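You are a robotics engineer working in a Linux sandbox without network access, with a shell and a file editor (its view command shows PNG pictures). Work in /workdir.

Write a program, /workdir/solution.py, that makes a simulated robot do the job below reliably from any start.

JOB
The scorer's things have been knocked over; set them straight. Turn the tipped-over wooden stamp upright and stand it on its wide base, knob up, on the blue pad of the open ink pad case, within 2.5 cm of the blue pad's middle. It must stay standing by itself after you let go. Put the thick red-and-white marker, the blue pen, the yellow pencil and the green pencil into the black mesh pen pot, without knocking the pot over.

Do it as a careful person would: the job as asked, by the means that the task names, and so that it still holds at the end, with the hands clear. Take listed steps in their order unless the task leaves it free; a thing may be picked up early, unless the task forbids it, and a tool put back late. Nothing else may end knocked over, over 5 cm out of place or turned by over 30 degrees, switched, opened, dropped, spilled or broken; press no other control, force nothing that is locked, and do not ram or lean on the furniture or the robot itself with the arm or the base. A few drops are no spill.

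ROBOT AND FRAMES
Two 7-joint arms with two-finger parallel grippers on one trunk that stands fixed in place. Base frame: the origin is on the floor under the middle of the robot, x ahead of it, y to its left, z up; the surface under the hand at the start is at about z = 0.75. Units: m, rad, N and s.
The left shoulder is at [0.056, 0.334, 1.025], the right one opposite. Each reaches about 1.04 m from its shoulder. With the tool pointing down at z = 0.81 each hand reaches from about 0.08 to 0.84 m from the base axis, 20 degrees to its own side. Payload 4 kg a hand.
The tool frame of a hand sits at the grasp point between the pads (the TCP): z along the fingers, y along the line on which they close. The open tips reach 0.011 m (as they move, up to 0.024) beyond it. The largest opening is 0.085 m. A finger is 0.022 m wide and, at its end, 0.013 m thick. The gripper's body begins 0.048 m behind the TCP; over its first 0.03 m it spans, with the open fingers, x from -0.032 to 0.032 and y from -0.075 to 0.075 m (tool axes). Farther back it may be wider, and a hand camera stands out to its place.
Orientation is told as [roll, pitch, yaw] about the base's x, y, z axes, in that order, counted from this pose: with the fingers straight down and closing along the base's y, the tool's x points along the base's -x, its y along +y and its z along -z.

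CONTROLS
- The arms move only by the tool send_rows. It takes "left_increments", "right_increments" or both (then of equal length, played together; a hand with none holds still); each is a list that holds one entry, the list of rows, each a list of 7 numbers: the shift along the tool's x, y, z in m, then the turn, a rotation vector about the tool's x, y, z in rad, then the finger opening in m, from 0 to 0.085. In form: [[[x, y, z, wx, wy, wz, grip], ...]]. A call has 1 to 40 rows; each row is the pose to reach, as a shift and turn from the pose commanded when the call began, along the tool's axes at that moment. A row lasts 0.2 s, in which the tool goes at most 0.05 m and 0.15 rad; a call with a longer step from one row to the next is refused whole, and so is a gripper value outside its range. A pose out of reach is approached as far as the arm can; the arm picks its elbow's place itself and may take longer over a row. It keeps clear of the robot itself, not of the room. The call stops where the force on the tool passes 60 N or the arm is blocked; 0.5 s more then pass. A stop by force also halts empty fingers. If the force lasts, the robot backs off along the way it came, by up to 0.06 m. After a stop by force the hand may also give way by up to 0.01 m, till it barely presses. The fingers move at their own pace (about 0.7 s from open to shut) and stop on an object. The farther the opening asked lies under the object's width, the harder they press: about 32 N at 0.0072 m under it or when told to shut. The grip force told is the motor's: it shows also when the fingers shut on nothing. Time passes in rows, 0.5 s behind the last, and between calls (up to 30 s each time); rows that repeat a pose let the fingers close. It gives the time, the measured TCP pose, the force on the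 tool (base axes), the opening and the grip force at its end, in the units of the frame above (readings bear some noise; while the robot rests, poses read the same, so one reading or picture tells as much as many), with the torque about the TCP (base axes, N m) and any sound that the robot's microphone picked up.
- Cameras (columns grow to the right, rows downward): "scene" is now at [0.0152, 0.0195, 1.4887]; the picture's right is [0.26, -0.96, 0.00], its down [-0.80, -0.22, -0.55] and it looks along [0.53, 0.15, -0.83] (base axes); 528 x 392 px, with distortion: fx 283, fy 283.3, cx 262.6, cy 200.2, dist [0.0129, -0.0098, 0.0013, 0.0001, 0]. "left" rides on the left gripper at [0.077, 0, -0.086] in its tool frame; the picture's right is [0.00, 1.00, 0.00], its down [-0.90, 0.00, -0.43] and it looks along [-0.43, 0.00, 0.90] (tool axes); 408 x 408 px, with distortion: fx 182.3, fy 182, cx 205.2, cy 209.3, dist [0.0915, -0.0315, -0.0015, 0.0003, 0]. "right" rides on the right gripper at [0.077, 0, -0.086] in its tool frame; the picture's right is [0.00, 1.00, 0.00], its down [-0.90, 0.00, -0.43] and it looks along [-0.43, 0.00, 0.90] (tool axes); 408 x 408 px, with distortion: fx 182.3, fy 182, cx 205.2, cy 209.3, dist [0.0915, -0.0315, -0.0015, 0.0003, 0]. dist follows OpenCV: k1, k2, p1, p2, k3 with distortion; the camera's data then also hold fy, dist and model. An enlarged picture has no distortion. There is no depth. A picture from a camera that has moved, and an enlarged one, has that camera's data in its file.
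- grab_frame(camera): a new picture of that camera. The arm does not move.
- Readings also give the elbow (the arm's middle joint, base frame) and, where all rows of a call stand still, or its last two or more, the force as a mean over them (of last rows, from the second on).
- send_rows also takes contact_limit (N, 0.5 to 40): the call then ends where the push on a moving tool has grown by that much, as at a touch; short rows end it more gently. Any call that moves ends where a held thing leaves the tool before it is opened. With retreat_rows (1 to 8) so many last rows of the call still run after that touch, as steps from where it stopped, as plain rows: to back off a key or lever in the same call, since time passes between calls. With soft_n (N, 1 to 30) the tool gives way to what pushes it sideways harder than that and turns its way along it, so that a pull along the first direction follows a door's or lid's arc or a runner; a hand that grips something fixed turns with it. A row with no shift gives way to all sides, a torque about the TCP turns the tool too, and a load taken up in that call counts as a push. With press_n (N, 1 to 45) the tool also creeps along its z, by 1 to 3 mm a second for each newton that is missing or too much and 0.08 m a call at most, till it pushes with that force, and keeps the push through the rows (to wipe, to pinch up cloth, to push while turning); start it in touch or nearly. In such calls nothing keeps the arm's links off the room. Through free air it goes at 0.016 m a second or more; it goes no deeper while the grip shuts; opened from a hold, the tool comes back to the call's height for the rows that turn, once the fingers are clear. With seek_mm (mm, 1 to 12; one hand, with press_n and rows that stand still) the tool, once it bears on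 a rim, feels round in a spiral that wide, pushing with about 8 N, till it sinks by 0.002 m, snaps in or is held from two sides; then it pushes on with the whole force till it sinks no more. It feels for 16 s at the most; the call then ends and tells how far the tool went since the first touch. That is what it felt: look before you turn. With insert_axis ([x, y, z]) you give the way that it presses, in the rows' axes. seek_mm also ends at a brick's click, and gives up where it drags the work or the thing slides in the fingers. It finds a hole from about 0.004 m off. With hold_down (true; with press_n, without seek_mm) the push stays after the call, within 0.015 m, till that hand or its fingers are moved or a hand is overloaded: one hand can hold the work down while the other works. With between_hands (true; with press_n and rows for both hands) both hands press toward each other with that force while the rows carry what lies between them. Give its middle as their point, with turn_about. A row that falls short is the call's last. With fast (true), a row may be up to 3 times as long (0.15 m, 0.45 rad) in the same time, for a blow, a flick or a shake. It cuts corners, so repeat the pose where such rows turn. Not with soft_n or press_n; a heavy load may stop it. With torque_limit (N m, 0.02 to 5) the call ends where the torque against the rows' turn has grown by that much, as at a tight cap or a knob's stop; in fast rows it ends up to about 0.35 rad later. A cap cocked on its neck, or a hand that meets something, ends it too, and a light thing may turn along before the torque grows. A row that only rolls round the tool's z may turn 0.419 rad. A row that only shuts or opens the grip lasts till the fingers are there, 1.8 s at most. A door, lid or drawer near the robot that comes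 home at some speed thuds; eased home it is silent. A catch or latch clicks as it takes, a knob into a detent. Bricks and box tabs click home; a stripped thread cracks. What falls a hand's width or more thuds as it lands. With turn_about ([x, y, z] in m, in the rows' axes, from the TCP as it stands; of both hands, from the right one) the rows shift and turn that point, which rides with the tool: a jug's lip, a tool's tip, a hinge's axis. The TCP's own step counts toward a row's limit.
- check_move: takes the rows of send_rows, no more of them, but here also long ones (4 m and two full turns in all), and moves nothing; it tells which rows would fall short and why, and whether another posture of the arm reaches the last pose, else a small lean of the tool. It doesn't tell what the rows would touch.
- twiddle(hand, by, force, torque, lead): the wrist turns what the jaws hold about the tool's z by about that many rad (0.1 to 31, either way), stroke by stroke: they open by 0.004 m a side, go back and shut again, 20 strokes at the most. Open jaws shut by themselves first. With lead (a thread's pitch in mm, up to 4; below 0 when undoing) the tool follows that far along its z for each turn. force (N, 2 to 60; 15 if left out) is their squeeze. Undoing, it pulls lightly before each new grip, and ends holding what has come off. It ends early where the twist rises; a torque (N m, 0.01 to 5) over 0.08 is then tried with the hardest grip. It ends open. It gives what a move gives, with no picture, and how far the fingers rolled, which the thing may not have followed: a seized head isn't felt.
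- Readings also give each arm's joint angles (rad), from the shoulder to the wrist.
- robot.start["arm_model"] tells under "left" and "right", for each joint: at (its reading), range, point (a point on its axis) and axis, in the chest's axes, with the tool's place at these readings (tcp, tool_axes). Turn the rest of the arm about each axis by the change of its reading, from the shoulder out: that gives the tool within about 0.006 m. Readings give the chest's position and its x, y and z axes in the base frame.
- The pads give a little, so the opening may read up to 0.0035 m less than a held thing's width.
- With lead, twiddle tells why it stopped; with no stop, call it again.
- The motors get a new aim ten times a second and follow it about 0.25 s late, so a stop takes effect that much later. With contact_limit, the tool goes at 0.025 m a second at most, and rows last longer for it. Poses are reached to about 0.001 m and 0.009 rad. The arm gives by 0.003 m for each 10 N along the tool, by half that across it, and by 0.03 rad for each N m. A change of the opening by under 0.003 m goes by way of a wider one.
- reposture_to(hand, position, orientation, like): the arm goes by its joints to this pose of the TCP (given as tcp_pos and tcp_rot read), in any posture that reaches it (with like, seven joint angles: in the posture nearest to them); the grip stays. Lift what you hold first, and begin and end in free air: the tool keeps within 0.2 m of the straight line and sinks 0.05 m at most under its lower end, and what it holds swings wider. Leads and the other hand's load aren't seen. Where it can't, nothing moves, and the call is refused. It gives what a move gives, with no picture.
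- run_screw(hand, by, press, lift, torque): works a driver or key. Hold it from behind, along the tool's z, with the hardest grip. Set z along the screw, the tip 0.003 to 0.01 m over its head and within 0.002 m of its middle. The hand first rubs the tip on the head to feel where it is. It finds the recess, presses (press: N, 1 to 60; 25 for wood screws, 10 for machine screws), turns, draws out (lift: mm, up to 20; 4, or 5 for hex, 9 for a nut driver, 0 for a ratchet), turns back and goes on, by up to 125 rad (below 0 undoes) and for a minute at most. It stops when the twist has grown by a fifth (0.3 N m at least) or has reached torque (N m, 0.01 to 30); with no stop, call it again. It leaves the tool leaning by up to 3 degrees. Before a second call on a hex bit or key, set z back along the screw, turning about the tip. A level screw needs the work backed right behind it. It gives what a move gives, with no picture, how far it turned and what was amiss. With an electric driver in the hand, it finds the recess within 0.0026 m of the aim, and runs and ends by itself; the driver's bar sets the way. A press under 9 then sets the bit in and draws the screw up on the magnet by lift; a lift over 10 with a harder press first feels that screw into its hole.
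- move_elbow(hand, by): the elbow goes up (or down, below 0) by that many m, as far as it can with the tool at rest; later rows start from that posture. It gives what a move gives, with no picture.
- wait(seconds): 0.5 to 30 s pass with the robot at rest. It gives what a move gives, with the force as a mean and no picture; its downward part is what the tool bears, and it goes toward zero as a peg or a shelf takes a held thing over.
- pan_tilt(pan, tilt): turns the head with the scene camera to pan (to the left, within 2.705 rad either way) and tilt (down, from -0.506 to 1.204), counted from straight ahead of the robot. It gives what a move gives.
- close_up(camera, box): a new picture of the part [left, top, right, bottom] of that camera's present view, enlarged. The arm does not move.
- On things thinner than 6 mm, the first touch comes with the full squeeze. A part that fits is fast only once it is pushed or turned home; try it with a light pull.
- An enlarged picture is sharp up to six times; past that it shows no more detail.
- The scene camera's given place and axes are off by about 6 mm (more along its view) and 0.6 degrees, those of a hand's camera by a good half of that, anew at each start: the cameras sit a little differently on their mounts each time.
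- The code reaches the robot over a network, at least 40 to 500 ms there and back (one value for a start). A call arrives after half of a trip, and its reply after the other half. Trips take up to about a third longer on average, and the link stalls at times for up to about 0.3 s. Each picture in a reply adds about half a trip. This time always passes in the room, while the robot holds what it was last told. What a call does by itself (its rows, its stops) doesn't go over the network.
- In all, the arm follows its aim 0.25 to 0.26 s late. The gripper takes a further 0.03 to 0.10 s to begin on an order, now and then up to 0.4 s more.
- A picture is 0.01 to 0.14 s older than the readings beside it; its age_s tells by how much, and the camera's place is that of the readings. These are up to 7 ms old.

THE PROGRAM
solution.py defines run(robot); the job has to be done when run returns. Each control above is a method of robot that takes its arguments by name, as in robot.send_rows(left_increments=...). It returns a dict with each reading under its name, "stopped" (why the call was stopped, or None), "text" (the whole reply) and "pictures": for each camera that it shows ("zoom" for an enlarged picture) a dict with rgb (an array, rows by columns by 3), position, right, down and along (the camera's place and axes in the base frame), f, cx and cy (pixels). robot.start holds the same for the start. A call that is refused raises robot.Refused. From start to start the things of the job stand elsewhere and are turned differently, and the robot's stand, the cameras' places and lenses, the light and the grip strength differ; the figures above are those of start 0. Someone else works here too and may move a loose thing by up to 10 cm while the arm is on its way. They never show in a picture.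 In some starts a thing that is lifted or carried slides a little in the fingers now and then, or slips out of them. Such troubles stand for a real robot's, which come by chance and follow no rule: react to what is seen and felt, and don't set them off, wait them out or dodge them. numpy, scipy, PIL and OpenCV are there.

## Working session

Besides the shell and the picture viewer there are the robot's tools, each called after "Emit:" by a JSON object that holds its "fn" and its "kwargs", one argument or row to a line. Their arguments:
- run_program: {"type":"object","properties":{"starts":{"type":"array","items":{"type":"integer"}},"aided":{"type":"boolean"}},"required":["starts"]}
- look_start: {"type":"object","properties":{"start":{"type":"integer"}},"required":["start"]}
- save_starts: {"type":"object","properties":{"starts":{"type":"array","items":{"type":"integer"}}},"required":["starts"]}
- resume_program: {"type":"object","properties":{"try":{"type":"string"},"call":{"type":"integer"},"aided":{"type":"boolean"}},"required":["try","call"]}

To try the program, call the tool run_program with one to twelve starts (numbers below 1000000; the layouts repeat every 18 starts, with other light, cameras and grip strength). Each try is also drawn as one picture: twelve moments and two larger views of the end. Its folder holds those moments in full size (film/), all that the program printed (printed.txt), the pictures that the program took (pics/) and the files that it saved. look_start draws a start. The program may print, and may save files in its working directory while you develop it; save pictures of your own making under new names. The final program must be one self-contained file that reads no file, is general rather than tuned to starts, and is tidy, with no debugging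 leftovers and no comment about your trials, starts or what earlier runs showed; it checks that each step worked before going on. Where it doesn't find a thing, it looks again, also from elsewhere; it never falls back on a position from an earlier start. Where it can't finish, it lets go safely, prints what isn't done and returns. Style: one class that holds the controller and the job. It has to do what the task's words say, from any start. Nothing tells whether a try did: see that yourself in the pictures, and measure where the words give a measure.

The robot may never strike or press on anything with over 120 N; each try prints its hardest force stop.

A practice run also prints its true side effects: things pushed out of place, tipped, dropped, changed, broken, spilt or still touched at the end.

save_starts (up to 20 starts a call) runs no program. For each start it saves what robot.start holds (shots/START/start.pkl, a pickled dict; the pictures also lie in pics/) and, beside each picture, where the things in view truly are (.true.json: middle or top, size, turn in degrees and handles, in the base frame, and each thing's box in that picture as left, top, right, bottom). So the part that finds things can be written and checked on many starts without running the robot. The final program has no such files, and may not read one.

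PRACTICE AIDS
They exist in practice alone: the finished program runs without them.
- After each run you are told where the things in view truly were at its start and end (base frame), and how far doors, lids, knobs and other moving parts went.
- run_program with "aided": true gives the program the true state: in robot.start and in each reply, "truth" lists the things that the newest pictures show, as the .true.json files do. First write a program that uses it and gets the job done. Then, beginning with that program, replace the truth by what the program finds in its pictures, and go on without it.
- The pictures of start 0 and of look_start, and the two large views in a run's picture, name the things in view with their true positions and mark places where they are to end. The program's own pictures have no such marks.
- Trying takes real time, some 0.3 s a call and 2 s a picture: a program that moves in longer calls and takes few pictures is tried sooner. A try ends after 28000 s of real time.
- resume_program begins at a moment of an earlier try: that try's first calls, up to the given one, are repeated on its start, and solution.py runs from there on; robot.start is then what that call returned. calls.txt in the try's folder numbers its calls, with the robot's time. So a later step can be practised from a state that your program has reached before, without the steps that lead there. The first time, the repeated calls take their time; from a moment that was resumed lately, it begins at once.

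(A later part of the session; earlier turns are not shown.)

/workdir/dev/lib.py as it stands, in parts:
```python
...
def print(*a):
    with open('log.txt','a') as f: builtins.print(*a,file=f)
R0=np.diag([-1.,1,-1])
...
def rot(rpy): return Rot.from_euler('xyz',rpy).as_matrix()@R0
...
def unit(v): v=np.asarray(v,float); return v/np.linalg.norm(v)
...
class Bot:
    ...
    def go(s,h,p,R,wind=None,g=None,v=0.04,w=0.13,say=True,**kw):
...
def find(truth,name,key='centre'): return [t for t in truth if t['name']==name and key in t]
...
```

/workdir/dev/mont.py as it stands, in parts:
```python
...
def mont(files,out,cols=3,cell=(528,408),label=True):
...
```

```bash
cd /workdir; cat dev/mont.py; cat dev/summ.py; python3 dev/summ.py; cat shots/0/pics/000_scene.true.json | head -120
```

```text
import sys
from PIL import Image, ImageDraw
def mont(files,out,cols=3,cell=(528,408),label=True):
    rows=(len(files)+cols-1)//cols
    M=Image.new('RGB',(cols*cell[0],rows*cell[1]))
    for i,f in enumerate(files):
        im=Image.open(f).convert('RGB') if isinstance(f,str) else Image.fromarray(f)
        s=min(cell[0]/im.width,cell[1]/im.height)
        if abs(s-1)>0.01: im=im.resize((int(im.width*s),int(im.height*s)),Image.LANCZOS)
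        if label and isinstance(f,str): ImageDraw.Draw(im).text((2,2),f[-32:],fill=(0,255,0))
        M.paste(im,((i%cols)*cell[0],(i//cols)*cell[1]))
    M.save(out)
if __name__=='__main__':
    a=sys.argv[1:]
    cols=int(a[0]); w,h=map(int,a[1].split('x'))
    mont(a[2:],'/workdir/dev/m.png',cols,(w,h))
import pickle, json, sys
import numpy as np
for n in range(18):
    s=pickle.load(open(f'shots/{n}/start.pkl','rb'))
    print('==',n,s['left_tcp_pos'],s['left_tcp_rot'],s['right_tcp_pos'],s['right_tcp_rot'],s['head pan, tilt'],s['chest position'], s['pictures']['scene']['position'], s['pictures']['scene']['f'], s['pictures']['left']['f'],s['pictures']['left']['rgb'].shape, s['pictures']['scene']['rgb'].shape)
    seen={}
    for c in ['scene','left','right']:
        for t in json.load(open(f'shots/{n}/pics/000_{c}.true.json'))['things']:
            key=(t['name'],tuple(t.get('centre',t.get('top'))))
            seen.setdefault(key,[t,''])[1]+=c[0]
    for k,(t,c) in seen.items():
        if 'brick' in k[0] or k[0]=='dial': continue
        print('  ',k[0],k[1],t.get('size'),t.get('yaw'),t.get('tilt'),t.get('handles',''),c)
== 0 [0.4542, 0.2983, 1.1015] [0.0, 0.0, 0.0] [0.3698, -0.0692, 1.1527] [0.0, 0.0, 0.0] [0.267, 0.986] [-0.0001, -0.0002, 1.0248] [0.0152 0.0195 1.4887] 283.0 182.3 (408, 408, 3) (392, 528, 3)
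   rubber stamp (0.546, 0.219, 0.766) [0.062, 0.032, 0.078] 9.0 89 [[0.549, 0.197, 0.766]] slr
   ink pad (0.499, 0.173, 0.764) [0.096, 0.058] 100.0 None  slr
   marker pen (0.609, 0.703, 0.759) [0.135, 0.02, 0.018] -171.0 0  slr
   pen pot (0.5, -0.107, 0.799) [0.08, 0.08, 0.098] 94.0 0  slr
   pen (0.43, 0.348, 0.755) [0.142, 0.012, 0.01] 80.0 0  slr
   pencil (0.532, -0.298, 0.754) [0.172, 0.008, 0.008] -165.0 0  slr
   pencil (0.401, -0.142, 0.754) [0.172, 0.008, 0.008] 115.0 0  slr
   kitchen timer (0.535, 0.301, 0.767) [0.062, 0.062, 0.034] -91.0 0  slr
   ink pad (0.463, 0.167, 0.758) [0.11, 0.144, 0.016] 100.0 0  slr
   block (0.717, 0.214, 0.758) [0.032, 0.016, 0.01] -92.0 0  slr
   disc (0.728, 0.274, 0.756) [0.049, 0.049, 0.006] -40.0 0  slr
== 1 [0.4875, 0.2402, 1.0669] [0.0, 0.0, 0.0] [0.4484, -0.1023, 1.1256] [0.0, 0.0, 0.0] [0.119, 0.958] [0.0001, 0.0001, 1.0246] [0.0191 0.009  1.4908] 267.4 182.3 (408, 408, 3) (392, 528, 3)
   rubber stamp (0.6, 0.16, 0.766) [0.062, 0.032, 0.078] 20.0 89 [[0.608, 0.139, 0.766]] slr
   ink pad (0.515, 0.127, 0.764) [0.096, 0.058] -176.0 None  slr
   marker pen (0.495, 0.443, 0.759) [0.135, 0.02, 0.018] -113.0 0  slr
   pen pot (0.642, -0.192, 0.799) [0.08, 0.08, 0.098] -30.0 0  slr
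   pen (0.634, 0.638, 0.755) [0.142, 0.012, 0.01] -46.0 0  slr
   pencil (0.648, -0.3, 0.754) [0.172, 0.008, 0.008] -13.0 0  slr
   pencil (0.541, -0.355, 0.754) [0.172, 0.008, 0.008] 89.0 0  slr
   kitchen timer (0.585, 0.251, 0.767) [0.062, 0.062, 0.034] -91.0 0  slr
   ink pad (0.517, 0.091, 0.758) [0.11, 0.144, 0.016] -176.0 0  slr
   camera shutter (0.823, 0.141, 1.225) None None None [[0.81, 0.141, 1.229]] slr
   block (0.767, 0.164, 0.758) [0.032, 0.016, 0.01] -92.0 0  slr
   disc (0.778, 0.224, 0.756) [0.049, 0.049, 0.006] -40.0 0  slr
== 2 [0.4237, 0.3407, 1.0967] [0.0, -0.002, 0.0] [0.4509, -0.0902, 1.0796] [0.0, 0.0, 0.0] [0.405, 1.025] [0.0002, -0.0001, 1.0248] [0.0095 0.028  1.4859] 240.7 182.3 (408, 408, 3) (392, 528, 3)
   rubber stamp (0.6, 0.218, 0.769) [0.062, 0.032, 0.078] 29.0 84 [[0.611, 0.199, 0.771]] slr
   ink pad (0.641, 0.123, 0.766) [0.096, 0.058] 24.0 None  slr
   marker pen (0.54, 0.689, 0.759) [0.135, 0.02, 0.018] 130.0 0  slr
   pen pot (0.533, -0.095, 0.799) [0.08, 0.08, 0.098] 71.0 0  slr
   pen (0.604, 0.492, 0.755) [0.142, 0.012, 0.01] 10.0 0  slr
   pencil (0.622, -0.26, 0.754) [0.172, 0.008, 0.008] 34.0 0  slr
   pencil (0.432, -0.18, 0.754) [0.172, 0.008, 0.008] -96.0 0  slr
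   kitchen timer (0.585, 0.3, 0.767) [0.062, 0.062, 0.034] -90.0 0  slr
   ink pad (0.626, 0.156, 0.76) [0.11, 0.144, 0.016] 24.0 1  slr
== 3 [0.4083, 0.3585, 1.1592] [0.0, -0.002, 0.0] [0.3758, -0.0168, 1.1292] [0.0, 0.0, 0.0] [0.34, 1.023] [0.0, 0.0001, 1.0248] [0.0112 0.0237 1.486 ] 247.9 182.3 (408, 408, 3) (392, 528, 3)
   rubber stamp (0.651, 0.214, 0.766) [0.062, 0.032, 0.078] 22.0 89 [[0.66, 0.193, 0.766]] slr
   ink pad (0.692, 0.112, 0.764) [0.096, 0.058] 83.0 None  slr
   marker pen (0.518, 0.589, 0.759) [0.135, 0.02, 0.018] -45.0 0  slr
   pen pot (0.7, -0.073, 0.799) [0.08, 0.08, 0.098] -5.0 0  slr
   pen (0.635, 0.694, 0.755) [0.142, 0.012, 0.01] 122.0 0  slr
   pencil (0.627, -0.246, 0.754) [0.172, 0.008, 0.008] -57.0 0  slr
   pencil (0.532, -0.115, 0.754) [0.172, 0.008, 0.008] -73.0 0  slr
== 4 [0.4628, 0.2846, 1.0846] [0.0, 0.0, 0.0] [0.3633, -0.0972, 1.1611] [0.0, 0.0, 0.0] [0.096, 0.866] [-0.0001, 0.0001, 1.0248] [0.0248 0.0078 1.498 ] 271.3 182.3 (408, 408, 3) (392, 528, 3)
   rubber stamp (0.65, 0.16, 0.766) [0.062, 0.032, 0.078] 20.0 89 [[0.658, 0.139, 0.766]] slr
   ink pad (0.695, 0.038, 0.766) [0.096, 0.058] 62.0 None  slr
   marker pen (0.646, 0.624, 0.759) [0.135, 0.02, 0.018] -15.0 0  slr
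   pen pot (0.556, -0.147, 0.799) [0.08, 0.08, 0.098] -136.0 0  slr
   pen (0.626, 0.387, 0.755) [0.142, 0.012, 0.01] -17.0 0  slr
   pencil (0.73, -0.194, 0.754) [0.172, 0.008, 0.008] -84.0 0  slr
   pencil (0.559, -0.321, 0.754) [0.172, 0.008, 0.008] 175.0 0  slr
   kitchen timer (0.635, 0.251, 0.767) [0.062, 0.062, 0.034] -91.0 0  slr
== 5 [0.4235, 0.1795, 1.1029] [0.0, 0.0, 0.0] [0.4348, -0.1496, 1.1194] [0.002, 0.0, 0.0] [0.014, 1.03] [-0.0001, 0.0, 1.0248] [1.4800e-02 1.0000e-03 1.4855e+00] 281.6 182.3 (408, 408, 3) (392, 528, 3)
   rubber stamp (0.65, 0.11, 0.766) [0.062, 0.032, 0.078] 20.0 89 [[0.658, 0.089, 0.766]] slr
   ink pad (0.702, -0.008, 0.766) [0.096, 0.058] 69.0 None  slr
   marker pen (0.546, 0.448, 0.759) [0.135, 0.02, 0.018] 120.0 0  slr
   pen pot (0.593, -0.268, 0.799) [0.08, 0.08, 0.098] -4.0 0  slr
   pen (0.702, 0.505, 0.756) [0.142, 0.012, 0.01] -173.0 2  slr
   pencil (0.5, -0.322, 0.754) [0.172, 0.008, 0.008] 99.0 0  slr
   pencil (0.653, -0.427, 0.754) [0.172, 0.008, 0.008] 166.0 0  slr
   kitchen timer (0.635, 0.201, 0.767) [0.062, 0.062, 0.034] -91.0 0  slr
== 6 [0.3997, 0.227, 1.114] [0.0, 0.0, 0.0] [0.3673, -0.0808, 1.147] [0.0, 0.0, 0.0] [0.227, 0.944] [0.0001, 0.0001, 1.0248] [0.0185 0.0172 1.4918] 257.4 182.3 (408, 408, 3) (392, 528, 3)
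   rubber stamp (0.55, 0.16, 0.766) [0.062, 0.032, 0.078] 20.0 89 [[0.558, 0.139, 0.766]] slr
   ink pad (0.605, 0.075, 0.766) [0.096, 0.058] 174.0 None  slr
   marker pen (0.522, 0.511, 0.759) [0.135, 0.02, 0.018] -101.0 0  slr
   pen pot (0.47, -0.202, 0.799) [0.08, 0.08, 0.098] 77.0 0  slr
   pen (0.426, 0.32, 0.755) [0.142, 0.012, 0.01] 36.0 0  slr
   pencil (0.593, -0.137, 0.754) [0.172, 0.008, 0.008] -69.0 0  slr
   pencil (0.385, -0.193, 0.754) [0.172, 0.008, 0.008] 85.0 0  slr
   kitchen timer (0.535, 0.251, 0.767) [0.062, 0.062, 0.034] -91.0 0  slr
   camera shutter (0.773, 0.141, 1.225) None None None [[0.76, 0.141, 1.229]] slr
   ink pad (0.601, 0.039, 0.76) [0.11, 0.144, 0.016] 174.0 2  slr
== 7 [0.4325, 0.1563, 1.078] [-0.002, -0.002, 0.0] [0.4189, -0.1895, 1.1018] [0.0, 0.0, 0.0] [0.065, 0.834] [0.0002, -0.0, 1.0249] [0.0268 0.0054 1.5006] 280.2 182.3 (408, 408, 3) (392, 528, 3)
   rubber stamp (0.594, 0.104, 0.772) [0.062, 0.032, 0.078] 9.0 78 [[0.597, 0.083, 0.777]] slr
   ink pad (0.645, 0.036, 0.766) [0.096, 0.058] 128.0 None  slr
   marker pen (0.597, 0.314, 0.759) [0.135, 0.02, 0.018] 124.0 0  slr
   pen pot (0.468, -0.228, 0.799) [0.08, 0.08, 0.098] -69.0 0  slr
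   pen (0.631, 0.49, 0.755) [0.142, 0.012, 0.01] -122.0 0  slr
   pencil (0.676, -0.37, 0.754) [0.172, 0.008, 0.008] 80.0 0  slr
   pencil (0.545, -0.401, 0.754) [0.172, 0.008, 0.008] 53.0 0  slr
   kitchen timer (0.585, 0.201, 0.767) [0.062, 0.062, 0.034] -89.0 0  slr
   ink pad (0.617, 0.014, 0.76) [0.11, 0.144, 0.016] 128.0 2  slr
   camera shutter (0.823, 0.091, 1.225) None None None [[0.81, 0.091, 1.229]] slr
== 8 [0.3397, 0.1617, 1.1687] [0.0, 0.0, 0.0] [0.4404, -0.1321, 1.0841] [0.0, 0.0, 0.0] [0.168, 0.834] [0.0, -0.0002, 1.0248] [0.0258 0.0139 1.5006] 245.4 182.3 (408, 408, 3) (392, 528, 3)
   rubber stamp (0.598, 0.128, 0.766) [0.062, 0.032, 0.078] 22.0 89 [[0.606, 0.108, 0.766]] slr
   ink pad (0.589, 0.015, 0.765) [0.096, 0.058] -89.0 None  slr
   marker pen (0.637, 0.489, 0.759) [0.135, 0.02, 0.018] -20.0 0  slr
   pen pot (0.638, -0.234, 0.799) [0.08, 0.08, 0.098] -167.0 0  slr
   pen (0.528, 0.619, 0.755) [0.142, 0.012, 0.01] 9.0 0  slr
   pencil (0.483, -0.29, 0.754) [0.172, 0.008, 0.008] 88.0 0  slr
   pencil (0.614, -0.327, 0.754) [0.172, 0.008, 0.008] -11.0 0  slr
   ink pad (0.625, 0.016, 0.76) [0.11, 0.144, 0.016] -89.0 1  slr
== 9 [0.4064, 0.2146, 1.1327] [0.0, 0.0, 0.0] [0.432, -0.1571, 1.0878] [0.0, 0.0, 0.0] [0.017, 1.115] [0.0, -0.0001, 1.0247] [8.5000e-03 1.2000e-03 1.4797e+00] 243.9 182.3 (408, 408, 3) (392, 528, 3)
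   rubber stamp (0.6, 0.11, 0.766) [0.062, 0.032, 0.078] 20.0 89 [[0.608, 0.089, 0.766]] slr
   ink pad (0.519, -0.048, 0.764) [0.096, 0.058] -161.0 None  slr
   marker pen (0.572, 0.521, 0.759) [0.135, 0.02, 0.018] 142.0 0  slr
   pen pot (0.472, -0.344, 0.799) [0.08, 0.08, 0.098] 86.0 0  slr
   pen (0.634, 0.356, 0.755) [0.142, 0.012, 0.01] 175.0 0  slr
   pencil (0.661, -0.348, 0.754) [0.172, 0.008, 0.008] 92.0 0  slr
   pencil (0.581, -0.363, 0.754) [0.172, 0.008, 0.008] 119.0 0  slr
   ink pad (0.531, -0.082, 0.758) [0.11, 0.144, 0.016] -161.0 0  slr
   kitchen timer (0.585, 0.201, 0.767) [0.062, 0.062, 0.034] -91.0 0  slr
== 10 [0.3567, 0.1192, 1.1534] [0.0, 0.0, 0.0] [0.4247, -0.1762, 1.0623] [0.0, 0.0, 0.0] [0.007, 0.92] [-0.0002, -0.0002, 1.0248] [2.2000e-02 5.0000e-04 1.4937e+00] 278.2 182.3 (408, 408, 3) (392, 528, 3)
   rubber stamp (0.55, 0.11, 0.766) [0.062, 0.032, 0.078] 20.0 89 [[0.558, 0.089, 0.766]] slr
   ink pad (0.417, -0.169, 0.764) [0.096, 0.058] -17.0 None  slr
   marker pen (0.609, 0.22, 0.759) [0.135, 0.02, 0.018] 100.0 0  slr
   pen pot (0.406, -0.28, 0.799) [0.08, 0.08, 0.098] -88.0 0  slr
   pen (0.471, 0.438, 0.755) [0.142, 0.012, 0.01] -47.0 0  slr
   pencil (0.625, -0.264, 0.754) [0.172, 0.008, 0.008] 85.0 0  slr
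   pencil (0.475, -0.365, 0.754) [0.172, 0.008, 0.008] 176.0 0  slr
   ink pad (0.427, -0.134, 0.758) [0.11, 0.144, 0.016] -17.0 0  slr
   camera shutter (0.773, 0.091, 1.225) None None None [[0.76, 0.091, 1.229]] slr
   read key (0.749, -0.194, 0.782) None None None [[0.749, -0.194, 0.785]] slr
   hint key (0.749, -0.228, 0.781) None None None [[0.749, -0.228, 0.785]] slr
   kitchen timer (0.535, 0.201, 0.767) [0.062, 0.062, 0.034] -91.0 0  slr
   new key (0.749, -0.262, 0.781) None None None [[0.749, -0.262, 0.785]] slr
   save key (0.749, -0.296, 0.781) None None None [[0.749, -0.296, 0.785]] slr
   key box (0.745, -0.27, 0.765) [0.2, 0.075, 0.03] -90.0 0  slr
== 11 [0.433, 0.1545, 1.1043] [0.0, 0.0, 0.0] [0.4145, -0.1992, 1.1619] [0.0, 0.0, 0.0] [0.065, 0.703] [-0.0001, 0.0002, 1.0248] [0.0331 0.0057 1.5118] 211.8 182.3 (408, 408, 3) (392, 528, 3)
   rubber stamp (0.586, 0.151, 0.789) [0.062, 0.032, 0.078] 14.0 0 [[0.586, 0.151, 0.811]] slr
   ink pad (0.624, 0.018, 0.764) [0.096, 0.058] 5.0 None  slr
   marker pen (0.468, 0.432, 0.759) [0.135, 0.02, 0.018] -5.0 0  slr
   pen pot (0.653, -0.216, 0.799) [0.08, 0.08, 0.098] -131.0 0  slr
   pen (0.65, 0.51, 0.755) [0.142, 0.012, 0.01] 148.0 0  slr
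   pencil (0.657, -0.42, 0.754) [0.172, 0.008, 0.008] 81.0 0  slr
   pencil (0.577, -0.372, 0.754) [0.172, 0.008, 0.008] -58.0 0  slr
   kitchen timer (0.585, 0.2, 0.767) [0.062, 0.062, 0.034] -90.0 0  slr
   camera shutter (0.823, 0.091, 1.225) None None None [[0.81, 0.091, 1.229]] slr
   ink pad (0.621, 0.054, 0.758) [0.11, 0.144, 0.016] 5.0 0  slr
== 12 [0.4594, 0.2903, 1.0752] [0.0, 0.0, 0.0] [0.4453, -0.1147, 1.1124] [0.0, 0.0, 0.0] [0.089, 0.942] [0.0, -0.0003, 1.025] [0.0202 0.0068 1.4919] 261.0 182.3 (408, 408, 3) (392, 528, 3)
   rubber stamp (0.586, 0.177, 0.766) [0.062, 0.032, 0.078] 11.0 89 [[0.59, 0.155, 0.766]] slr
   ink pad (0.541, 0.079, 0.764) [0.096, 0.058] -108.0 None  slr
   marker pen (0.598, 0.617, 0.759) [0.135, 0.02, 0.018] -2.0 0  slr
   pen pot (0.531, -0.174, 0.799) [0.08, 0.08, 0.098] 35.0 0  slr
   pen (0.481, 0.315, 0.755) [0.142, 0.012, 0.01] 109.0 0  slr
   pencil (0.654, -0.306, 0.754) [0.172, 0.008, 0.008] -18.0 0  slr
   pencil (0.505, -0.35, 0.754) [0.172, 0.008, 0.008] -90.0 0  slr
   kitchen timer (0.585, 0.25, 0.767) [0.062, 0.062, 0.034] -90.0 0  slr
   ink pad (0.575, 0.068, 0.758) [0.11, 0.144, 0.016] -108.0 0  slr
   camera shutter (0.823, 0.141, 1.225) None None None [[0.81, 0.141, 1.229]] slr
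== 13 [0.4158, 0.1966, 1.0745] [0.0, -0.001, 0.0] [0.4216, -0.1835, 1.0968] [0.0, 0.0, 0.0] [0.162, 1.089] [0.0, -0.0001, 1.0247] [0.0097 0.0107 1.4815] 223.6 182.3 (408, 408, 3) (392, 528, 3)
   rubber stamp (0.6, 0.16, 0.766) [0.062, 0.032, 0.078] 20.0 89 [[0.608, 0.139, 0.766]] slr
   ink pad (0.496, 0.012, 0.764) [0.096, 0.058] -174.0 None  slr
   marker pen (0.446, 0.483, 0.759) [0.135, 0.02, 0.018] 106.0 0  slr
   pen pot (0.579, -0.358, 0.799) [0.08, 0.08, 0.098] -119.0 0  slr
   pen (0.502, 0.256, 0.755) [0.142, 0.012, 0.01] -113.0 0  slr
   pencil (0.666, -0.194, 0.754) [0.172, 0.008, 0.008] 91.0 0  slr
   pencil (0.434, -0.366, 0.754) [0.172, 0.008, 0.008] -86.0 0  slr
   kitchen timer (0.585, 0.251, 0.767) [0.062, 0.062, 0.034] -91.0 0  slr
   ink pad (0.5, -0.024, 0.758) [0.11, 0.144, 0.016] -174.0 0  slr
== 14 [0.5038, 0.4306, 1.0861] [0.0, 0.0, 0.0] [0.3623, -0.101, 1.1507] [0.0, 0.0, 0.0] [0.18, 0.902] [0.0001, -0.0001, 1.0249] [0.0217 0.0141 1.4951] 229.8 182.3 (408, 408, 3) (392, 528, 3)
   rubber stamp (0.599, 0.22, 0.766) [0.062, 0.032, 0.078] 29.0 89 [[0.609, 0.2, 0.766]] slr
   ink pad (0.559, 0.073, 0.764) [0.096, 0.058] -8.0 None  slr
   marker pen (0.484, 0.489, 0.759) [0.135, 0.02, 0.018] 14.0 0  slr
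   pen pot (0.688, -0.183, 0.799) [0.08, 0.08, 0.098] 154.0 0  slr
   pen (0.461, 0.609, 0.755) [0.142, 0.012, 0.01] 100.0 0  slr
   pencil (0.55, -0.137, 0.754) [0.172, 0.008, 0.008] 105.0 0  slr
   pencil (0.554, -0.289, 0.754) [0.172, 0.008, 0.008] 163.0 0  slr
   kitchen timer (0.585, 0.301, 0.767) [0.062, 0.062, 0.034] -89.0 0  slr
   camera shutter (0.823, 0.191, 1.225) None None None [[0.81, 0.191, 1.229]] slr
== 15 [0.3834, 0.2539, 1.1177] [0.0, 0.0, 0.0] [0.3651, -0.0903, 1.151] [0.0, 0.0, 0.0] [0.265, 0.981] [-0.0, -0.0, 1.0248] [0.0155 0.0194 1.4889] 265.4 182.3 (408, 408, 3) (392, 528, 3)
   rubber stamp (0.601, 0.155, 0.769) [0.062, 0.032, 0.078] 53.0 84 [[0.619, 0.142, 0.771]] slr
   ink pad (0.595, 0.063, 0.765) [0.096, 0.058] -37.0 None  slr
   marker pen (0.599, 0.473, 0.759) [0.135, 0.02, 0.018] -66.0 0  slr
   pen pot (0.652, -0.224, 0.799) [0.08, 0.08, 0.098] 7.0 0  slr
   pen (0.538, 0.66, 0.755) [0.142, 0.012, 0.01] -153.0 0  slr
   pencil (0.61, -0.322, 0.754) [0.172, 0.008, 0.008] 5.0 0  slr
   pencil (0.439, -0.109, 0.754) [0.172, 0.008, 0.008] 87.0 0  slr
   kitchen timer (0.585, 0.25, 0.767) [0.062, 0.062, 0.034] -90.0 0  slr
== 16 [0.4147, 0.1988, 1.09] [0.0, -0.001, 0.0] [0.4419, -0.1269, 1.1268] [0.0, -0.002, 0.0] [0.117, 0.881] [-0.0001, 0.0001, 1.0249] [0.0237 0.0094 1.4967] 259.6 182.3 (408, 408, 3) (392, 528, 3)
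   rubber stamp (0.65, 0.16, 0.766) [0.062, 0.032, 0.078] 20.0 89 [[0.658, 0.139, 0.766]] slr
   ink pad (0.599, 0.006, 0.764) [0.096, 0.058] 161.0 None  slr
   marker pen (0.691, 0.608, 0.759) [0.135, 0.02, 0.018] -36.0 0  slr
   pen pot (0.677, -0.182, 0.799) [0.08, 0.08, 0.098] 172.0 0  slr
   pen (0.525, 0.585, 0.755) [0.142, 0.012, 0.01] -93.0 0  slr
   pencil (0.623, -0.349, 0.754) [0.172, 0.008, 0.008] -71.0 0  slr
   pencil (0.519, -0.311, 0.754) [0.172, 0.008, 0.008] -50.0 0  slr
   kitchen timer (0.635, 0.251, 0.767) [0.062, 0.062, 0.034] -91.0 0  slr
   ink pad (0.587, -0.028, 0.758) [0.11, 0.144, 0.016] 161.0 0  slr
== 17 [0.4065, 0.216, 1.1007] [0.0, -0.002, 0.0] [0.4152, -0.1979, 1.1264] [0.0, 0.0, 0.0] [0.089, 0.88] [-0.0002, 0.0001, 1.0249] [0.0241 0.0072 1.4969] 272.6 182.3 (408, 408, 3) (392, 528, 3)
   rubber stamp (0.621, 0.119, 0.766) [0.062, 0.032, 0.078] 55.0 89 [[0.64, 0.107, 0.766]] slr
   ink pad (0.545, 0.058, 0.764) [0.096, 0.058] 73.0 None  slr
   marker pen (0.456, 0.337, 0.759) [0.135, 0.02, 0.018] 109.0 0  slr
   pen pot (0.516, -0.214, 0.799) [0.08, 0.08, 0.098] -134.0 0  slr
   pen (0.528, 0.592, 0.755) [0.142, 0.012, 0.01] 44.0 0  slr
   pencil (0.61, -0.418, 0.754) [0.172, 0.008, 0.008] 74.0 0  slr
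   pencil (0.457, -0.385, 0.754) [0.172, 0.008, 0.008] 118.0 0  slr
   kitchen timer (0.585, 0.2, 0.767) [0.062, 0.062, 0.034] -90.0 0  slr
   ink pad (0.51, 0.069, 0.758) [0.11, 0.144, 0.016] 73.0 0  slr
{"time_s": 0.0, "things": [{"name": "rubber stamp", "centre": [0.546, 0.219, 0.766], "size": [0.062, 0.032, 0.078], "yaw": 9.0, "tilt": 89, "foot_top_z": [0.749, 0.782], "handles": [[0.549, 0.197, 0.766]], "box": [232, 167, 258, 187]}, {"name": "ink pad", "top": [0.499, 0.173, 0.764], "size": [0.096, 0.058], "yaw": 100.0}, {"name": "marker pen", "centre": [0.609, 0.703, 0.759], "size": [0.135, 0.02, 0.018], "yaw": -171.0, "tilt": 0, "foot_top_z": [0.75, 0.768], "box": [114, 123, 133, 152]}, {"name": "pen pot", "centre": [0.5, -0.107, 0.799], "size": [0.08, 0.08, 0.098], "yaw": 94.0, "tilt": 0, "foot_top_z": [0.75, 0.848], "box": [331, 185, 368, 227]}, {"name": "pen", "centre": [0.43, 0.348, 0.755], "size": [0.142, 0.012, 0.01], "yaw": 80.0, "tilt": 0, "foot_top_z": [0.75, 0.76], "box": [176, 191, 215, 209]}, {"name": "pencil", "centre": [0.532, -0.298, 0.754], "size": [0.172, 0.008, 0.008], "yaw": -165.0, "tilt": 0, "foot_top_z": [0.75, 0.758], "box": [402, 196, 420, 249]}, {"name": "pencil", "centre": [0.401, -0.142, 0.754], "size": [0.172, 0.008, 0.008], "yaw": 115.0, "tilt": 0, "foot_top_z": [0.75, 0.758], "box": [323, 241, 383, 253]}, {"name": "dial", "centre": [0.535, 0.301, 0.798], "moves": "turns", "axis": [0.0, 0.0, -1.0], "pivot": [0.535, 0.301, 0.789], "now": 0.0, "shut_open": [0.0, 355.0], "box": [209, 159, 230, 179]}, {"name": "kitchen timer", "centre": [0.535, 0.301, 0.767], "size": [0.062, 0.062, 0.034], "yaw": -91.0, "tilt": 0, "foot_top_z": [0.75, 0.784], "box": [211, 171, 231, 185]}, {"name": "ink pad", "centre": [0.463, 0.167, 0.758], "size": [0.11, 0.144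, 0.016], "yaw": 100.0, "tilt": 0, "foot_top_z": [0.75, 0.766], "box": [234, 182, 274, 226]}, {"name": "top brick", "centre": [0.725, 0.214, 0.787], "size": [0.032, 0.016, 0.01], "yaw": -92.0, "tilt": 0, "foot_top_z": [0.782, 0.792], "box": [258, 132, 268, 139]}, {"name": "middle brick", "centre": [0.725, 0.214, 0.777], "size": [0.032, 0.016, 0.01], "yaw": -92.0, "tilt": 0, "foot_top_z": [0.772, 0.782]}, {"name": "lower brick", "centre": [0.725, 0.214, 0.768], "size": [0.032, 0.016, 0.01], "yaw": -92.0, "tilt": 0, "foot_top_z": [0.763, 0.772]}, {"name": "block", "centre": [0.717, 0.214, 0.758], "size": [0.032, 0.016, 0.01], "yaw": -92.0, "tilt": 0, "foot_top_z": [0.753, 0.763], "box": [257, 141, 267, 146]}, {"name": "disc", "centre": [0.728, 0.274, 0.756], "size": [0.049, 0.049, 0.006], "yaw": -40.0, "tilt": 0, "foot_top_z": [0.753, 0.759], "box": [239, 133, 253, 144]}]}
```

```bash
cd /workdir; cat > dev/show_a.py <<'E'
import sys,pickle; sys.path.insert(0,'dev')
from mont import mont
n=int(sys.argv[1]); d=pickle.load(open(f'data/a{n}.pkl','rb'))
print(d.keys())
mont([d[k]['rgb'] for k in ('L0','L1','R0','R1','stamp','pot')],'dev/m.png',3,(408,408))
E
python3 dev/show_a.py 0; cat solution.py
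```

```text
dict_keys(['truth', 'scene0', 'scene1', 'scene2', 'L0', 'L1', 'R0', 'R1', 'stamp', 'pot'])
import sys; sys.path.insert(0,'/workdir/dev')
from lib import *
rad=np.radians
def run(robot):
    b=Bot(robot); T=robot.start['truth']
    def tr(name,near,cam):
        b.frame(cam); L=find(b.last_truth,name)
        L.sort(key=lambda t:np.linalg.norm(np.array(t['centre'])-near))
        return L[0] if L else None
    def inhand(hand,name,tag):
        p,R=b.pose(hand); t=tr(name,p,hand)
        if t is None: print('  ',tag,'not seen',b.r[hand+'_grip_width']); return
        print('  ',tag,round(b.r['clock'],1),'in hand',(R.T@(t['centre']-p)*1000).round(0),'yaw',t['yaw'],'tilt',t['tilt'],'z',t['foot_top_z'],'w',b.r[hand+'_grip_width'],b.r[hand+'_grip_force'],b.r['stopped'],[l for l in b.r['text'].split('\n') if not l.startswith(('left','right','chest','head','clock'))])
    pot=np.array(find(T,'pen pot')[0]['centre'])
    jobs=[(t,'left',0.135,0.009) for t in find(T,'marker pen')]+[(t,'left',0.142,0.005) for t in find(T,'pen')]
    P=find(T,'pencil'); P.sort(key=lambda t:-np.linalg.norm(t['centre']-pot)); jobs+=[(P[0],'right',0.172,0.004)]
    for t,hand,L,r in jobs:
      name=t['name']; a=rad(0)
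      for attempt in range(2):
        c=np.array(t['centre']); u=hd(rad(t['yaw']))
        if u@(c-[0.05,0.33 if hand=='left' else -0.33,0])>0: u=-u
        R=pickR(u,a,-1); g=c+u*0.03; g[2]=0.75+r
        d=tip(0.03)-(r-0.011*np.sin(a))/np.cos(a); p=g-R[:,2]*d
        b.go(hand,p+[0,0,0.15],R,g=0.03,say=False)
        moved=False
        for h in (0.1,0.06,0.03,0.012):
            b.go(hand,p+[0,0,h],R,say=False,v=0.02); t2=tr(name,c,hand)
            if t2 and np.linalg.norm(t2['centre']-c)>0.004: print('MOVED',name,h,t,t2); t=t2; moved=True; break
        if moved:
            b.go(hand,p+[0,0,0.15],R,say=False); continue
        b.go(hand,p-[0,0,0.004],R,v=0.002,contact_limit=3,say=False); print(name,'touch at',((b.pose(hand)[0]-p)*1000).round(1),b.r[hand+'_force'])
        q=b.pose(hand)[0]+[0,0,0.0005]
        b.fingers(hand,0.0); inhand(hand,name,'shut')
        b.go(hand,q+[0,0,0.05],R,v=0.02,say=False); inhand(hand,name,'up5')
        b.go(hand,q+[0,0,0.2],R,v=0.03,say=False); inhand(hand,name,'up20')
        R2=rv(np.cross(u,Z)*0.5)@R
        b.go(hand,q+[0,0,0.24],R2,wind=0,say=False); inhand(hand,name,'upright')
        for k in range(2):
            b.go(hand,[0.5,0.25 if hand=='left' else -0.3,1.02],R2,wind=0,v=0.03,say=False); inhand(hand,name,'carry')
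            b.go(hand,q+[0,0,0.24],R2,wind=0,v=0.03,say=False); inhand(hand,name,'back')
        b.go(hand,q+[0,0,0.2],R,wind=0,say=False); inhand(hand,name,'level')
        b.go(hand,q+[0,0,0.006],R,say=False,v=0.03); b.fingers(hand,0.03)
        b.go(hand,q+[0,0,0.25],R,say=False)
        break
      if name=='pen': b.go(hand,[0.45,0.5,1.1],R,say=False)
```

View /workdir/dev/m.png

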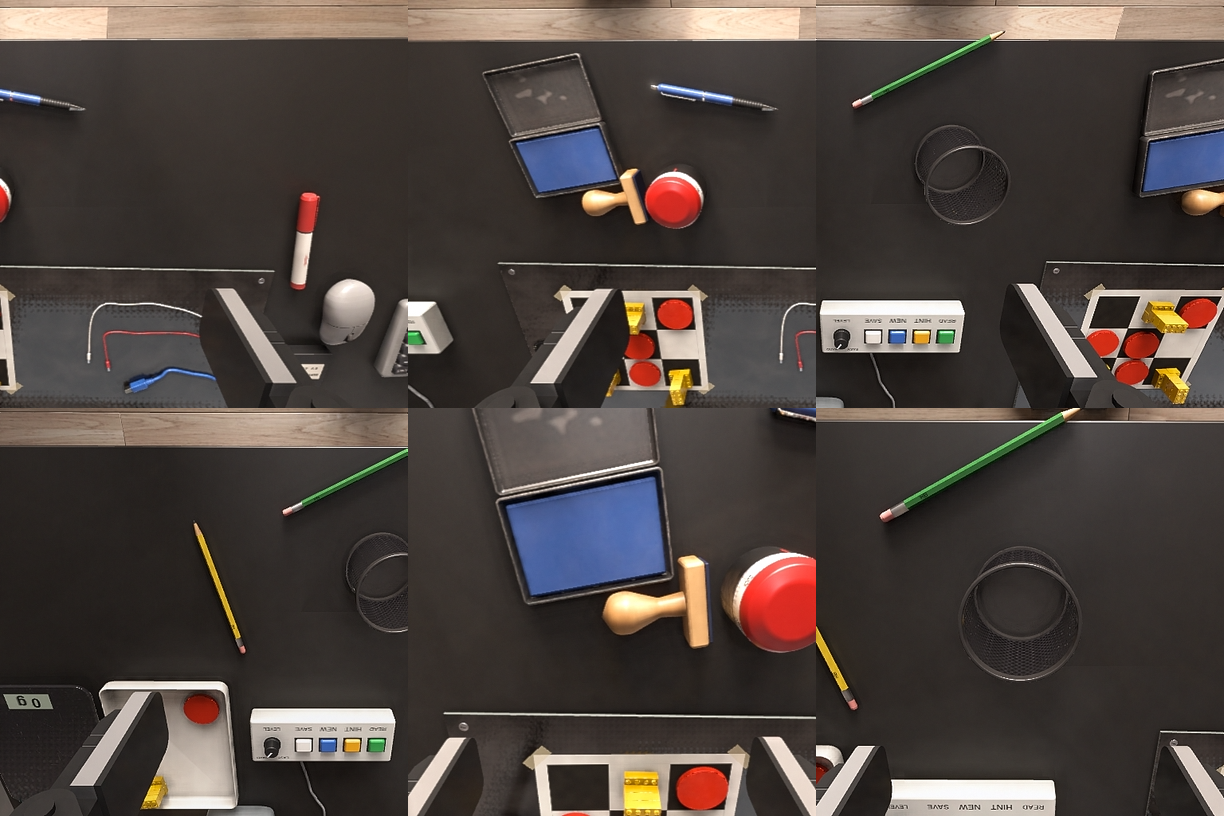

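View /workdir/start0/pics/000_scene.png

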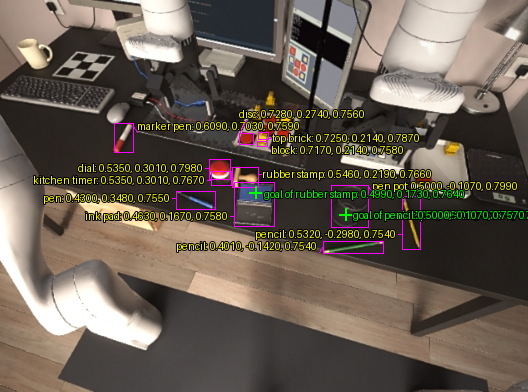

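```bash
cd /workdir; cat > dev/t1.py <<'E'
import sys,pickle; sys.path.insert(0,'dev')
import numpy as np
from lib import rot,unit
for n in (0,1,2,3,5,9,14):
    s=pickle.load(open(f'shots/{n}/start.pkl','rb'))
    for h,sg in (('left',1),('right',-1)):
        R=rot(s[h+'_tcp_rot']); W=np.array(s[h+'_tcp_pos'])-0.3095*R[:,2]; f=unit(W-s[h+'_elbow'])
        print(n,h,s[h+'_joint angles'],'bend',np.arccos(f@R[:,2]).round(2),'tw',np.arctan2(f@R[:,1],f@R[:,0]).round(2), s[h+'_elbow'])
for h in ('left','right'):
    m=s['arm_model'][h]; print(h,{k:np.round(v,3).tolist() for k,v in m.items()} if isinstance(m,dict) and 'axis' in m else m)
E
python3 dev/t1.py
```

```text
0 left [-0.773, 0.668, -1.644, 1.431, 0.677, 1.724, 2.374] bend 1.74 tw -2.35 [0.2343, 0.5188, 1.3589]
0 right [0.698, 0.22, 0.002, 1.265, 0.0, 1.656, 2.445] bend 1.66 tw 2.42 [0.1345, -0.2754, 1.4338]
1 left [-0.11, 0.34, -0.452, 1.414, 0.148, 1.421, 2.8] bend 1.42 tw -2.77 [0.1975, 0.3522, 1.4234]
1 right [0.274, 0.358, -0.4, 1.192, 0.136, 1.616, 2.498] bend 1.63 tw 2.48 [0.2025, -0.295, 1.4179]
2 left [2.04, -0.586, 1.401, 1.592, 0.579, 1.646, 2.519] bend 1.66 tw -2.5 [0.1706, 0.5279, 1.3774]
2 right [0.318, 0.379, -0.354, 1.304, 0.129, 1.48, 2.482] bend 1.48 tw 2.46 [0.2092, -0.2867, 1.4176]
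3 left [1.965, -0.538, 1.323, 1.433, 0.536, 1.815, 2.602] bend 1.82 tw -2.58 [0.1529, 0.5206, 1.3909]
3 right [0.775, 0.316, -0.005, 1.211, 0.002, 1.614, 2.361] bend 1.61 tw 2.34 [0.154, -0.2455, 1.4259]
5 left [-0.063, 0.239, -0.592, 1.445, 0.133, 1.497, 2.616] bend 1.5 tw -2.59 [0.1563, 0.3425, 1.4355]
5 right [0.002, 0.302, -0.634, 1.325, 0.176, 1.569, 2.529] bend 1.57 tw 2.51 [0.1807, -0.3362, 1.4275]
9 left [-0.096, 0.15, -0.496, 1.438, 0.072, 1.573, 2.747] bend 1.58 tw -2.72 [0.1205, 0.3435, 1.4394]
9 right [-0.096, 0.314, -0.74, 1.435, 0.211, 1.473, 2.503] bend 1.48 tw 2.49 [0.1826, -0.3489, 1.4245]
14 left [0.428, 0.469, 1.084, 1.335, -0.412, 1.573, -2.536] bend 1.56 tw 2.56 [0.2407, 0.2564, 1.3981]
14 right [0.609, 0.159, -0.044, 1.351, 0.007, 1.634, 2.489] bend 1.63 tw 2.46 [0.1192, -0.2986, 1.4403]Traceback (most recent call last):
  File "/workdir/dev/t1.py", line 10, in <module>
    m=s['arm_model'][h]; print(h,{k:np.round(v,3).tolist() for k,v in m.items()} if isinstance(m,dict) and 'axis' in m else m)
                                    ~~~~~~~~^^^^^
    return _wrapfunc(a, 'round', decimals=decimals, out=out)
    return _wrapit(obj, method, *args, **kwds)
    result = getattr(arr, method)(*args, **kwds)
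numpy._core._exceptions._UFuncOutputCastingError: Cannot cast ufunc 'multiply' output from dtype('float64') to dtype('bool') with casting rule 'same_kind'
```

```bash
cd /workdir; cat > dev/geo.py <<'E'
import cv2
import numpy as np
from scipy import ndimage
from scipy.spatial.transform import Rotation
DESK = 0.75
UP = np.array([0.0, 0.0, 1.0])
SIDE = {"left": 1, "right": -1}
SHOULDER = np.array([0.056, 0.334, 1.025])
CAMERA = np.array([0.077, 0.0, -0.086])
def unit(v): return v / (np.linalg.norm(v, axis=-1, keepdims=True) + 1e-12)
def dot(a, b): return np.sum(a * b, axis=-1)
def heading(a): return np.stack([np.cos(a), np.sin(a), np.zeros_like(a)], axis=-1)
def turn(v):
    v = np.asarray(v, float)
    return Rotation.from_rotvec(v.reshape(-1, 3)).as_matrix().reshape(v.shape[:-1] + (3, 3))
def frame(origin, z, x):
    origin, z, x = np.broadcast_arrays(origin, unit(z), x)
    x = unit(x - dot(x, z)[..., None] * z)
    pose = np.zeros(z.shape[:-1] + (4, 4))
    pose[..., :3, :] = np.stack([x, np.cross(z, x), z, origin], axis=-1)
    pose[..., 3, 3] = 1
    return pose
def shifted(pose, by):
    step = np.zeros(np.shape(by)[:-1] + (4, 4)); step[..., :3, 3] = by
    return pose + step
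E
cat > solution.py <<'E'
import sys; sys.path.insert(0,'/workdir/dev')
from lib import *
import geo
from geo import frame, SIDE, CAMERA
def run(robot):
    b=Bot(robot); D={'start':robot.start}; truth={}
    def note(r):
        for t in r.get('truth',[]): truth[(t['name'],tuple(t.get('centre',t.get('top'))))]=t
    note(robot.start)
    def rpy(R): return list(map(float,Rot.from_matrix(R@R0.T).as_euler('xyz')))
    def aim(eye,z):
        T=frame(np.array(eye),np.array(z),np.array([1.,0,0])); R=T[:3,:3]; return np.array(eye)-R@CAMERA,R
    def zoom(h,box,key):
        r=robot.close_up(camera=h,box=box); note(r); D[key]=dict(pic=r['pictures']['zoom'],pos=b.r[h+'_tcp_pos'],rot=b.r[h+'_tcp_rot'],hand=h)
    for k,(x,yl,yr) in enumerate([(0.5,0.42,-0.2),(0.44,0.55,-0.35)]):
        for h,y in (('left',yl),('right',yr)):
            p,R=aim([x,y,1.2],[0.18+(0.5-x)*2,0,-1])
            if k==0:
                t=time.time(); c=b.r['clock']
                b.r=robot.reposture_to(hand=h,position=list(map(float,p)),orientation=rpy(R),like=[0,0.3,0,1.4,0,1.5,0])
                print(h,'reposture',round(time.time()-t,1),b.r['clock']-c,b.r[h+'_joint angles'],b.r[h+'_elbow'],b.r['stopped'],b.pose(h)[0]-p)
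            else: b.go(h,p,R,wind=0)
        for h in ('left','right'):
            zoom(h,[0,8,216,224],f's{k}{h}0'); zoom(h,[192,8,408,224],f's{k}{h}1')
            if k==0: D['full'+h]=dict(pic=b.frame(h),pos=b.r[h+'_tcp_pos'],rot=b.r[h+'_tcp_rot'],hand=h,w=b.r[h+'_grip_width'])
    D['truth']=list(truth.values())
    pot=np.array(find(D['truth'],'pen pot')[0]['centre'])
    for h in ('right','left'):
        eye=np.array([min(pot[0],0.5),pot[1]+SIDE[h]*0.24,1.15])
        p,R=aim(eye,pot-eye); b.go(h,p,R,wind=0)
        zoom(h,[205-45,122-45,205+45,122+45],'pot'+h)
        if h=='right': b.go(h,*aim([0.44,-0.5,1.2],[0.2,0,-1]),wind=0)
    pickle.dump(D,open('b.pkl','wb'))
E
```

```text
(no output)
```

Emit:
{"fn": "run_program", "kwargs": {
  "starts": [0,2],
  "aided": true
}}

```text
start 0: the program ran to its end; ended at 28 s after 19 calls; force stops 0; side effects: none; picture: runs/008_start0/film.png
truly, at the start (base frame, m): rubber stamp middle [0.546, 0.219, 0.766], turned 9.0 degrees; ink pad top [0.499, 0.173, 0.764], turned 100.0 degrees; marker pen middle [0.609, 0.703, 0.759], turned -171.0 degrees; pen pot middle [0.5, -0.107, 0.799], turned 94.0 degrees; pen middle [0.43, 0.348, 0.755], turned 80.0 degrees; pencil middle [0.532, -0.298, 0.754], turned -165.0 degrees; pencil middle [0.401, -0.142, 0.754], turned 115.0 degrees; dial middle [0.535, 0.301, 0.798], turned to 0.0 degrees (shut 0.0, open 355.0); kitchen timer middle [0.535, 0.301, 0.767], turned -91.0 degrees; ink pad middle [0.463, 0.167, 0.758], turned 100.0 degrees; top brick middle [0.725, 0.214, 0.787], turned -92.0 degrees; middle brick middle [0.725, 0.214, 0.777], turned -92.0 degrees; lower brick middle [0.725, 0.214, 0.768], turned -92.0 degrees; block middle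 [0.717, 0.214, 0.758], turned -92.0 degrees; disc middle [0.728, 0.274, 0.756], turned -40.0 degrees
truly, at the end (base frame, m): rubber stamp middle [0.546, 0.219, 0.766], turned 9.0 degrees; ink pad top [0.499, 0.173, 0.764], turned 100.0 degrees; marker pen middle [0.609, 0.703, 0.759], turned -171.0 degrees; pen pot middle [0.5, -0.107, 0.799], turned 94.0 degrees; pen middle [0.43, 0.348, 0.755], turned 80.0 degrees; pencil middle [0.532, -0.298, 0.754], turned -165.0 degrees; pencil middle [0.401, -0.142, 0.754], turned 115.0 degrees; ink pad middle [0.463, 0.167, 0.758], turned 100.0 degrees; dial middle [0.535, 0.301, 0.798], turned to 0.0 degrees (shut 0.0, open 355.0); kitchen timer middle [0.535, 0.301, 0.767], turned -91.0 degrees; top brick middle [0.725, 0.214, 0.787], turned -92.0 degrees; middle brick middle [0.725, 0.214, 0.777], turned -92.0 degrees
truly, parts that move: dial turns from 0 (shut) to 355 (open) degrees: 0 at the start, 0 to 0 on the way, 0 at the end; level dial turns from 0 (shut) to 70 (open) degrees: 0 at the start, 0 to 0 on the way, 0 at the end; save key slides from 0 (shut) to 2 (open) mm: -0 at the start, -0 to -0 on the way, -0 at the end; new key slides from 0 (shut) to 2 (open) mm: -0 at the start, -0 to -0 on the way, -0 at the end

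start 2: the program ran to its end; ended at 37 s after 19 calls; force stops 0; side effects: none; picture: runs/008_start2/film.png
truly, at the start (base frame, m): rubber stamp middle [0.6, 0.218, 0.769], turned 29.0 degrees; ink pad top [0.641, 0.123, 0.766], turned 24.0 degrees; marker pen middle [0.54, 0.689, 0.759], turned 130.0 degrees; pen pot middle [0.533, -0.095, 0.799], turned 71.0 degrees; pen middle [0.604, 0.492, 0.755], turned 10.0 degrees; pencil middle [0.622, -0.26, 0.754], turned 34.0 degrees; pencil middle [0.432, -0.18, 0.754], turned -96.0 degrees; dial middle [0.585, 0.3, 0.798], turned to 0.0 degrees (shut 0.0, open 355.0); kitchen timer middle [0.585, 0.3, 0.767], turned -90.0 degrees; ink pad middle [0.626, 0.156, 0.76], turned 24.0 degrees
truly, at the end (base frame, m): rubber stamp middle [0.6, 0.218, 0.769], turned 29.0 degrees; ink pad top [0.641, 0.123, 0.766], turned 24.0 degrees; marker pen middle [0.54, 0.689, 0.759], turned 130.0 degrees; pen pot middle [0.533, -0.095, 0.799], turned 71.0 degrees; pen middle [0.604, 0.492, 0.755], turned 10.0 degrees; pencil middle [0.622, -0.26, 0.754], turned 34.0 degrees; pencil middle [0.432, -0.18, 0.754], turned -96.0 degrees; dial middle [0.585, 0.3, 0.798], turned to 0.0 degrees (shut 0.0, open 355.0); ink pad middle [0.626, 0.156, 0.76], turned 24.0 degrees; kitchen timer middle [0.585, 0.3, 0.767], turned -90.0 degrees
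truly, parts that move: dial turns from 0 (shut) to 355 (open) degrees: 0 at the start, 0 to 0 on the way, 0 at the end
```

```bash
cd /workdir; cut -c1-230 runs/008_start0/log.txt runs/008_start2/log.txt; cat > dev/show_b.py <<'E'
import sys,pickle; sys.path.insert(0,'dev')
from mont import mont
d=pickle.load(open(sys.argv[1],'rb'))
mont([d[k]['pic']['rgb'] for k in ('s0right0','s0right1','s0left0','s0left1','fullleft','potright','potleft','s1left0')],'dev/m.png',4,(360,360))
E
python3 dev/show_b.py runs/008_start2/b.pkl
```

```text
left reposture 6.5 6.8 [-0.302, 0.061, -0.033, 1.632, -0.044, 1.279, 0.279] [0.0825, 0.3431, 1.4452] None [ 4.69580908e-05 -3.00000000e-04  1.80546732e-04]
right reposture 10.1 8.899999999999999 [0.438, 0.089, 0.065, 1.6, 0.065, 1.286, -0.389] [0.0958, -0.3181, 1.4465] None [0.00024696 0.0006     0.00018055]
  18.5 left at [0.3901 0.5482 1.0945] err mm [-0.9 -1.8 -1. ] deg 0.3 q [-0.557, 0.035, 0.194, 1.71, -0.223, 1.194, 0.812] elb [0.0711, 0.3458, 1.4453] F [-0.4, -0.8, 0.8] w 0.0852 0.0 []
  20.0 right at [ 0.3907 -0.3505  1.0962] err mm [-0.3 -0.5  0.7] deg 0.3 q [0.134, -0.168, 0.183, 1.885, 0.016, 1.134, 0.049] elb [-0.0068, -0.3452, 1.4371] F [0.0, -0.7, 0.7] w 0.0852 0.0 []
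  22.2 right at [ 0.423  -0.2983  1.0789] err mm [-0.   0.2 -0.1] deg 0.3 q [-0.035, 0.223, 0.426, 1.689, -0.618, 1.557, 0.571] elb [0.156, -0.3364, 1.4337] F [-0.6, -0.1, -0.4] w 0.0852 0.0 []
  24.2 right at [ 0.3817 -0.4998  1.0999] err mm [ 0.3  0.2 -0.7] deg 0.5 q [-0.091, -0.012, 0.496, 1.717, -0.115, 1.276, 0.611] elb [0.0559, -0.3382, 1.4453] F [-1.0, 0.5, -0.2] w 0.0852 0.0 []
  28.0 left at [0.4262 0.085  1.0788] err mm [ 3.2  0.5 -0.2] deg 0.2 q [-0.023, 0.192, -0.255, 1.723, -0.59, 1.154, -0.003] elb [0.1383, 0.3377, 1.4391] F [-0.4, 0.4, -0.4] w 0.0852 0.1 []
left reposture 7.0 7.3 [-0.159, 0.054, 0.126, 1.641, -0.059, 1.276, 0.297] [0.0831, 0.3378, 1.4451] None [-1.53041909e-04  0.00000000e+00 -1.94532681e-05]
right reposture 7.5 9.5 [0.384, 0.091, 0.005, 1.6, 0.072, 1.288, -0.391] [0.0966, -0.318, 1.4412] None [-1.53041909e-04  1.00000000e-04 -1.94532681e-05]
  22.6 left at [0.3926 0.5475 1.0977] err mm [ 1.6 -2.5  2.2] deg 0.2 q [-0.408, 0.031, 0.339, 1.705, -0.223, 1.197, 0.803] elb [0.0711, 0.3415, 1.4462] F [0.4, 0.3, 0.1] w 0.0849 0.1 []
  24.5 right at [ 0.3899 -0.3506  1.0962] err mm [-1.1 -0.6  0.7] deg 0.4 q [0.182, -0.173, 0.222, 1.89, 0.026, 1.133, 0.028] elb [-0.0095, -0.347, 1.4397] F [-0.7, -0.1, -0.2] w 0.0853 0.1 []
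  28.7 right at [ 0.4313 -0.2823  1.0741] err mm [ 1.4  0.9 -0.2] deg 0.7 q [0.044, 0.178, 0.469, 1.763, -0.656, 1.445, 0.571] elb [0.1398, -0.3338, 1.4379] F [0.1, -0.4, 0.3] w 0.0853 0.0 []
  32.1 right at [ 0.3794 -0.5013  1.0976] err mm [-2.  -1.3 -3. ] deg 0.7 q [-0.044, -0.012, 0.546, 1.723, -0.113, 1.276, 0.611] elb [0.0582, -0.3346, 1.445] F [-0.9, -1.1, 0.4] w 0.0853 0.1 []
  36.2 left at [0.4275 0.0971 1.0713] err mm [-2.4  3.9 -3. ] deg 0.3 q [-0.044, 0.148, -0.239, 1.803, -0.618, 1.075, 0.058] elb [0.1212, 0.3371, 1.4451] F [0.6, 0.6, 0.9] w 0.0849 0.1 []
```

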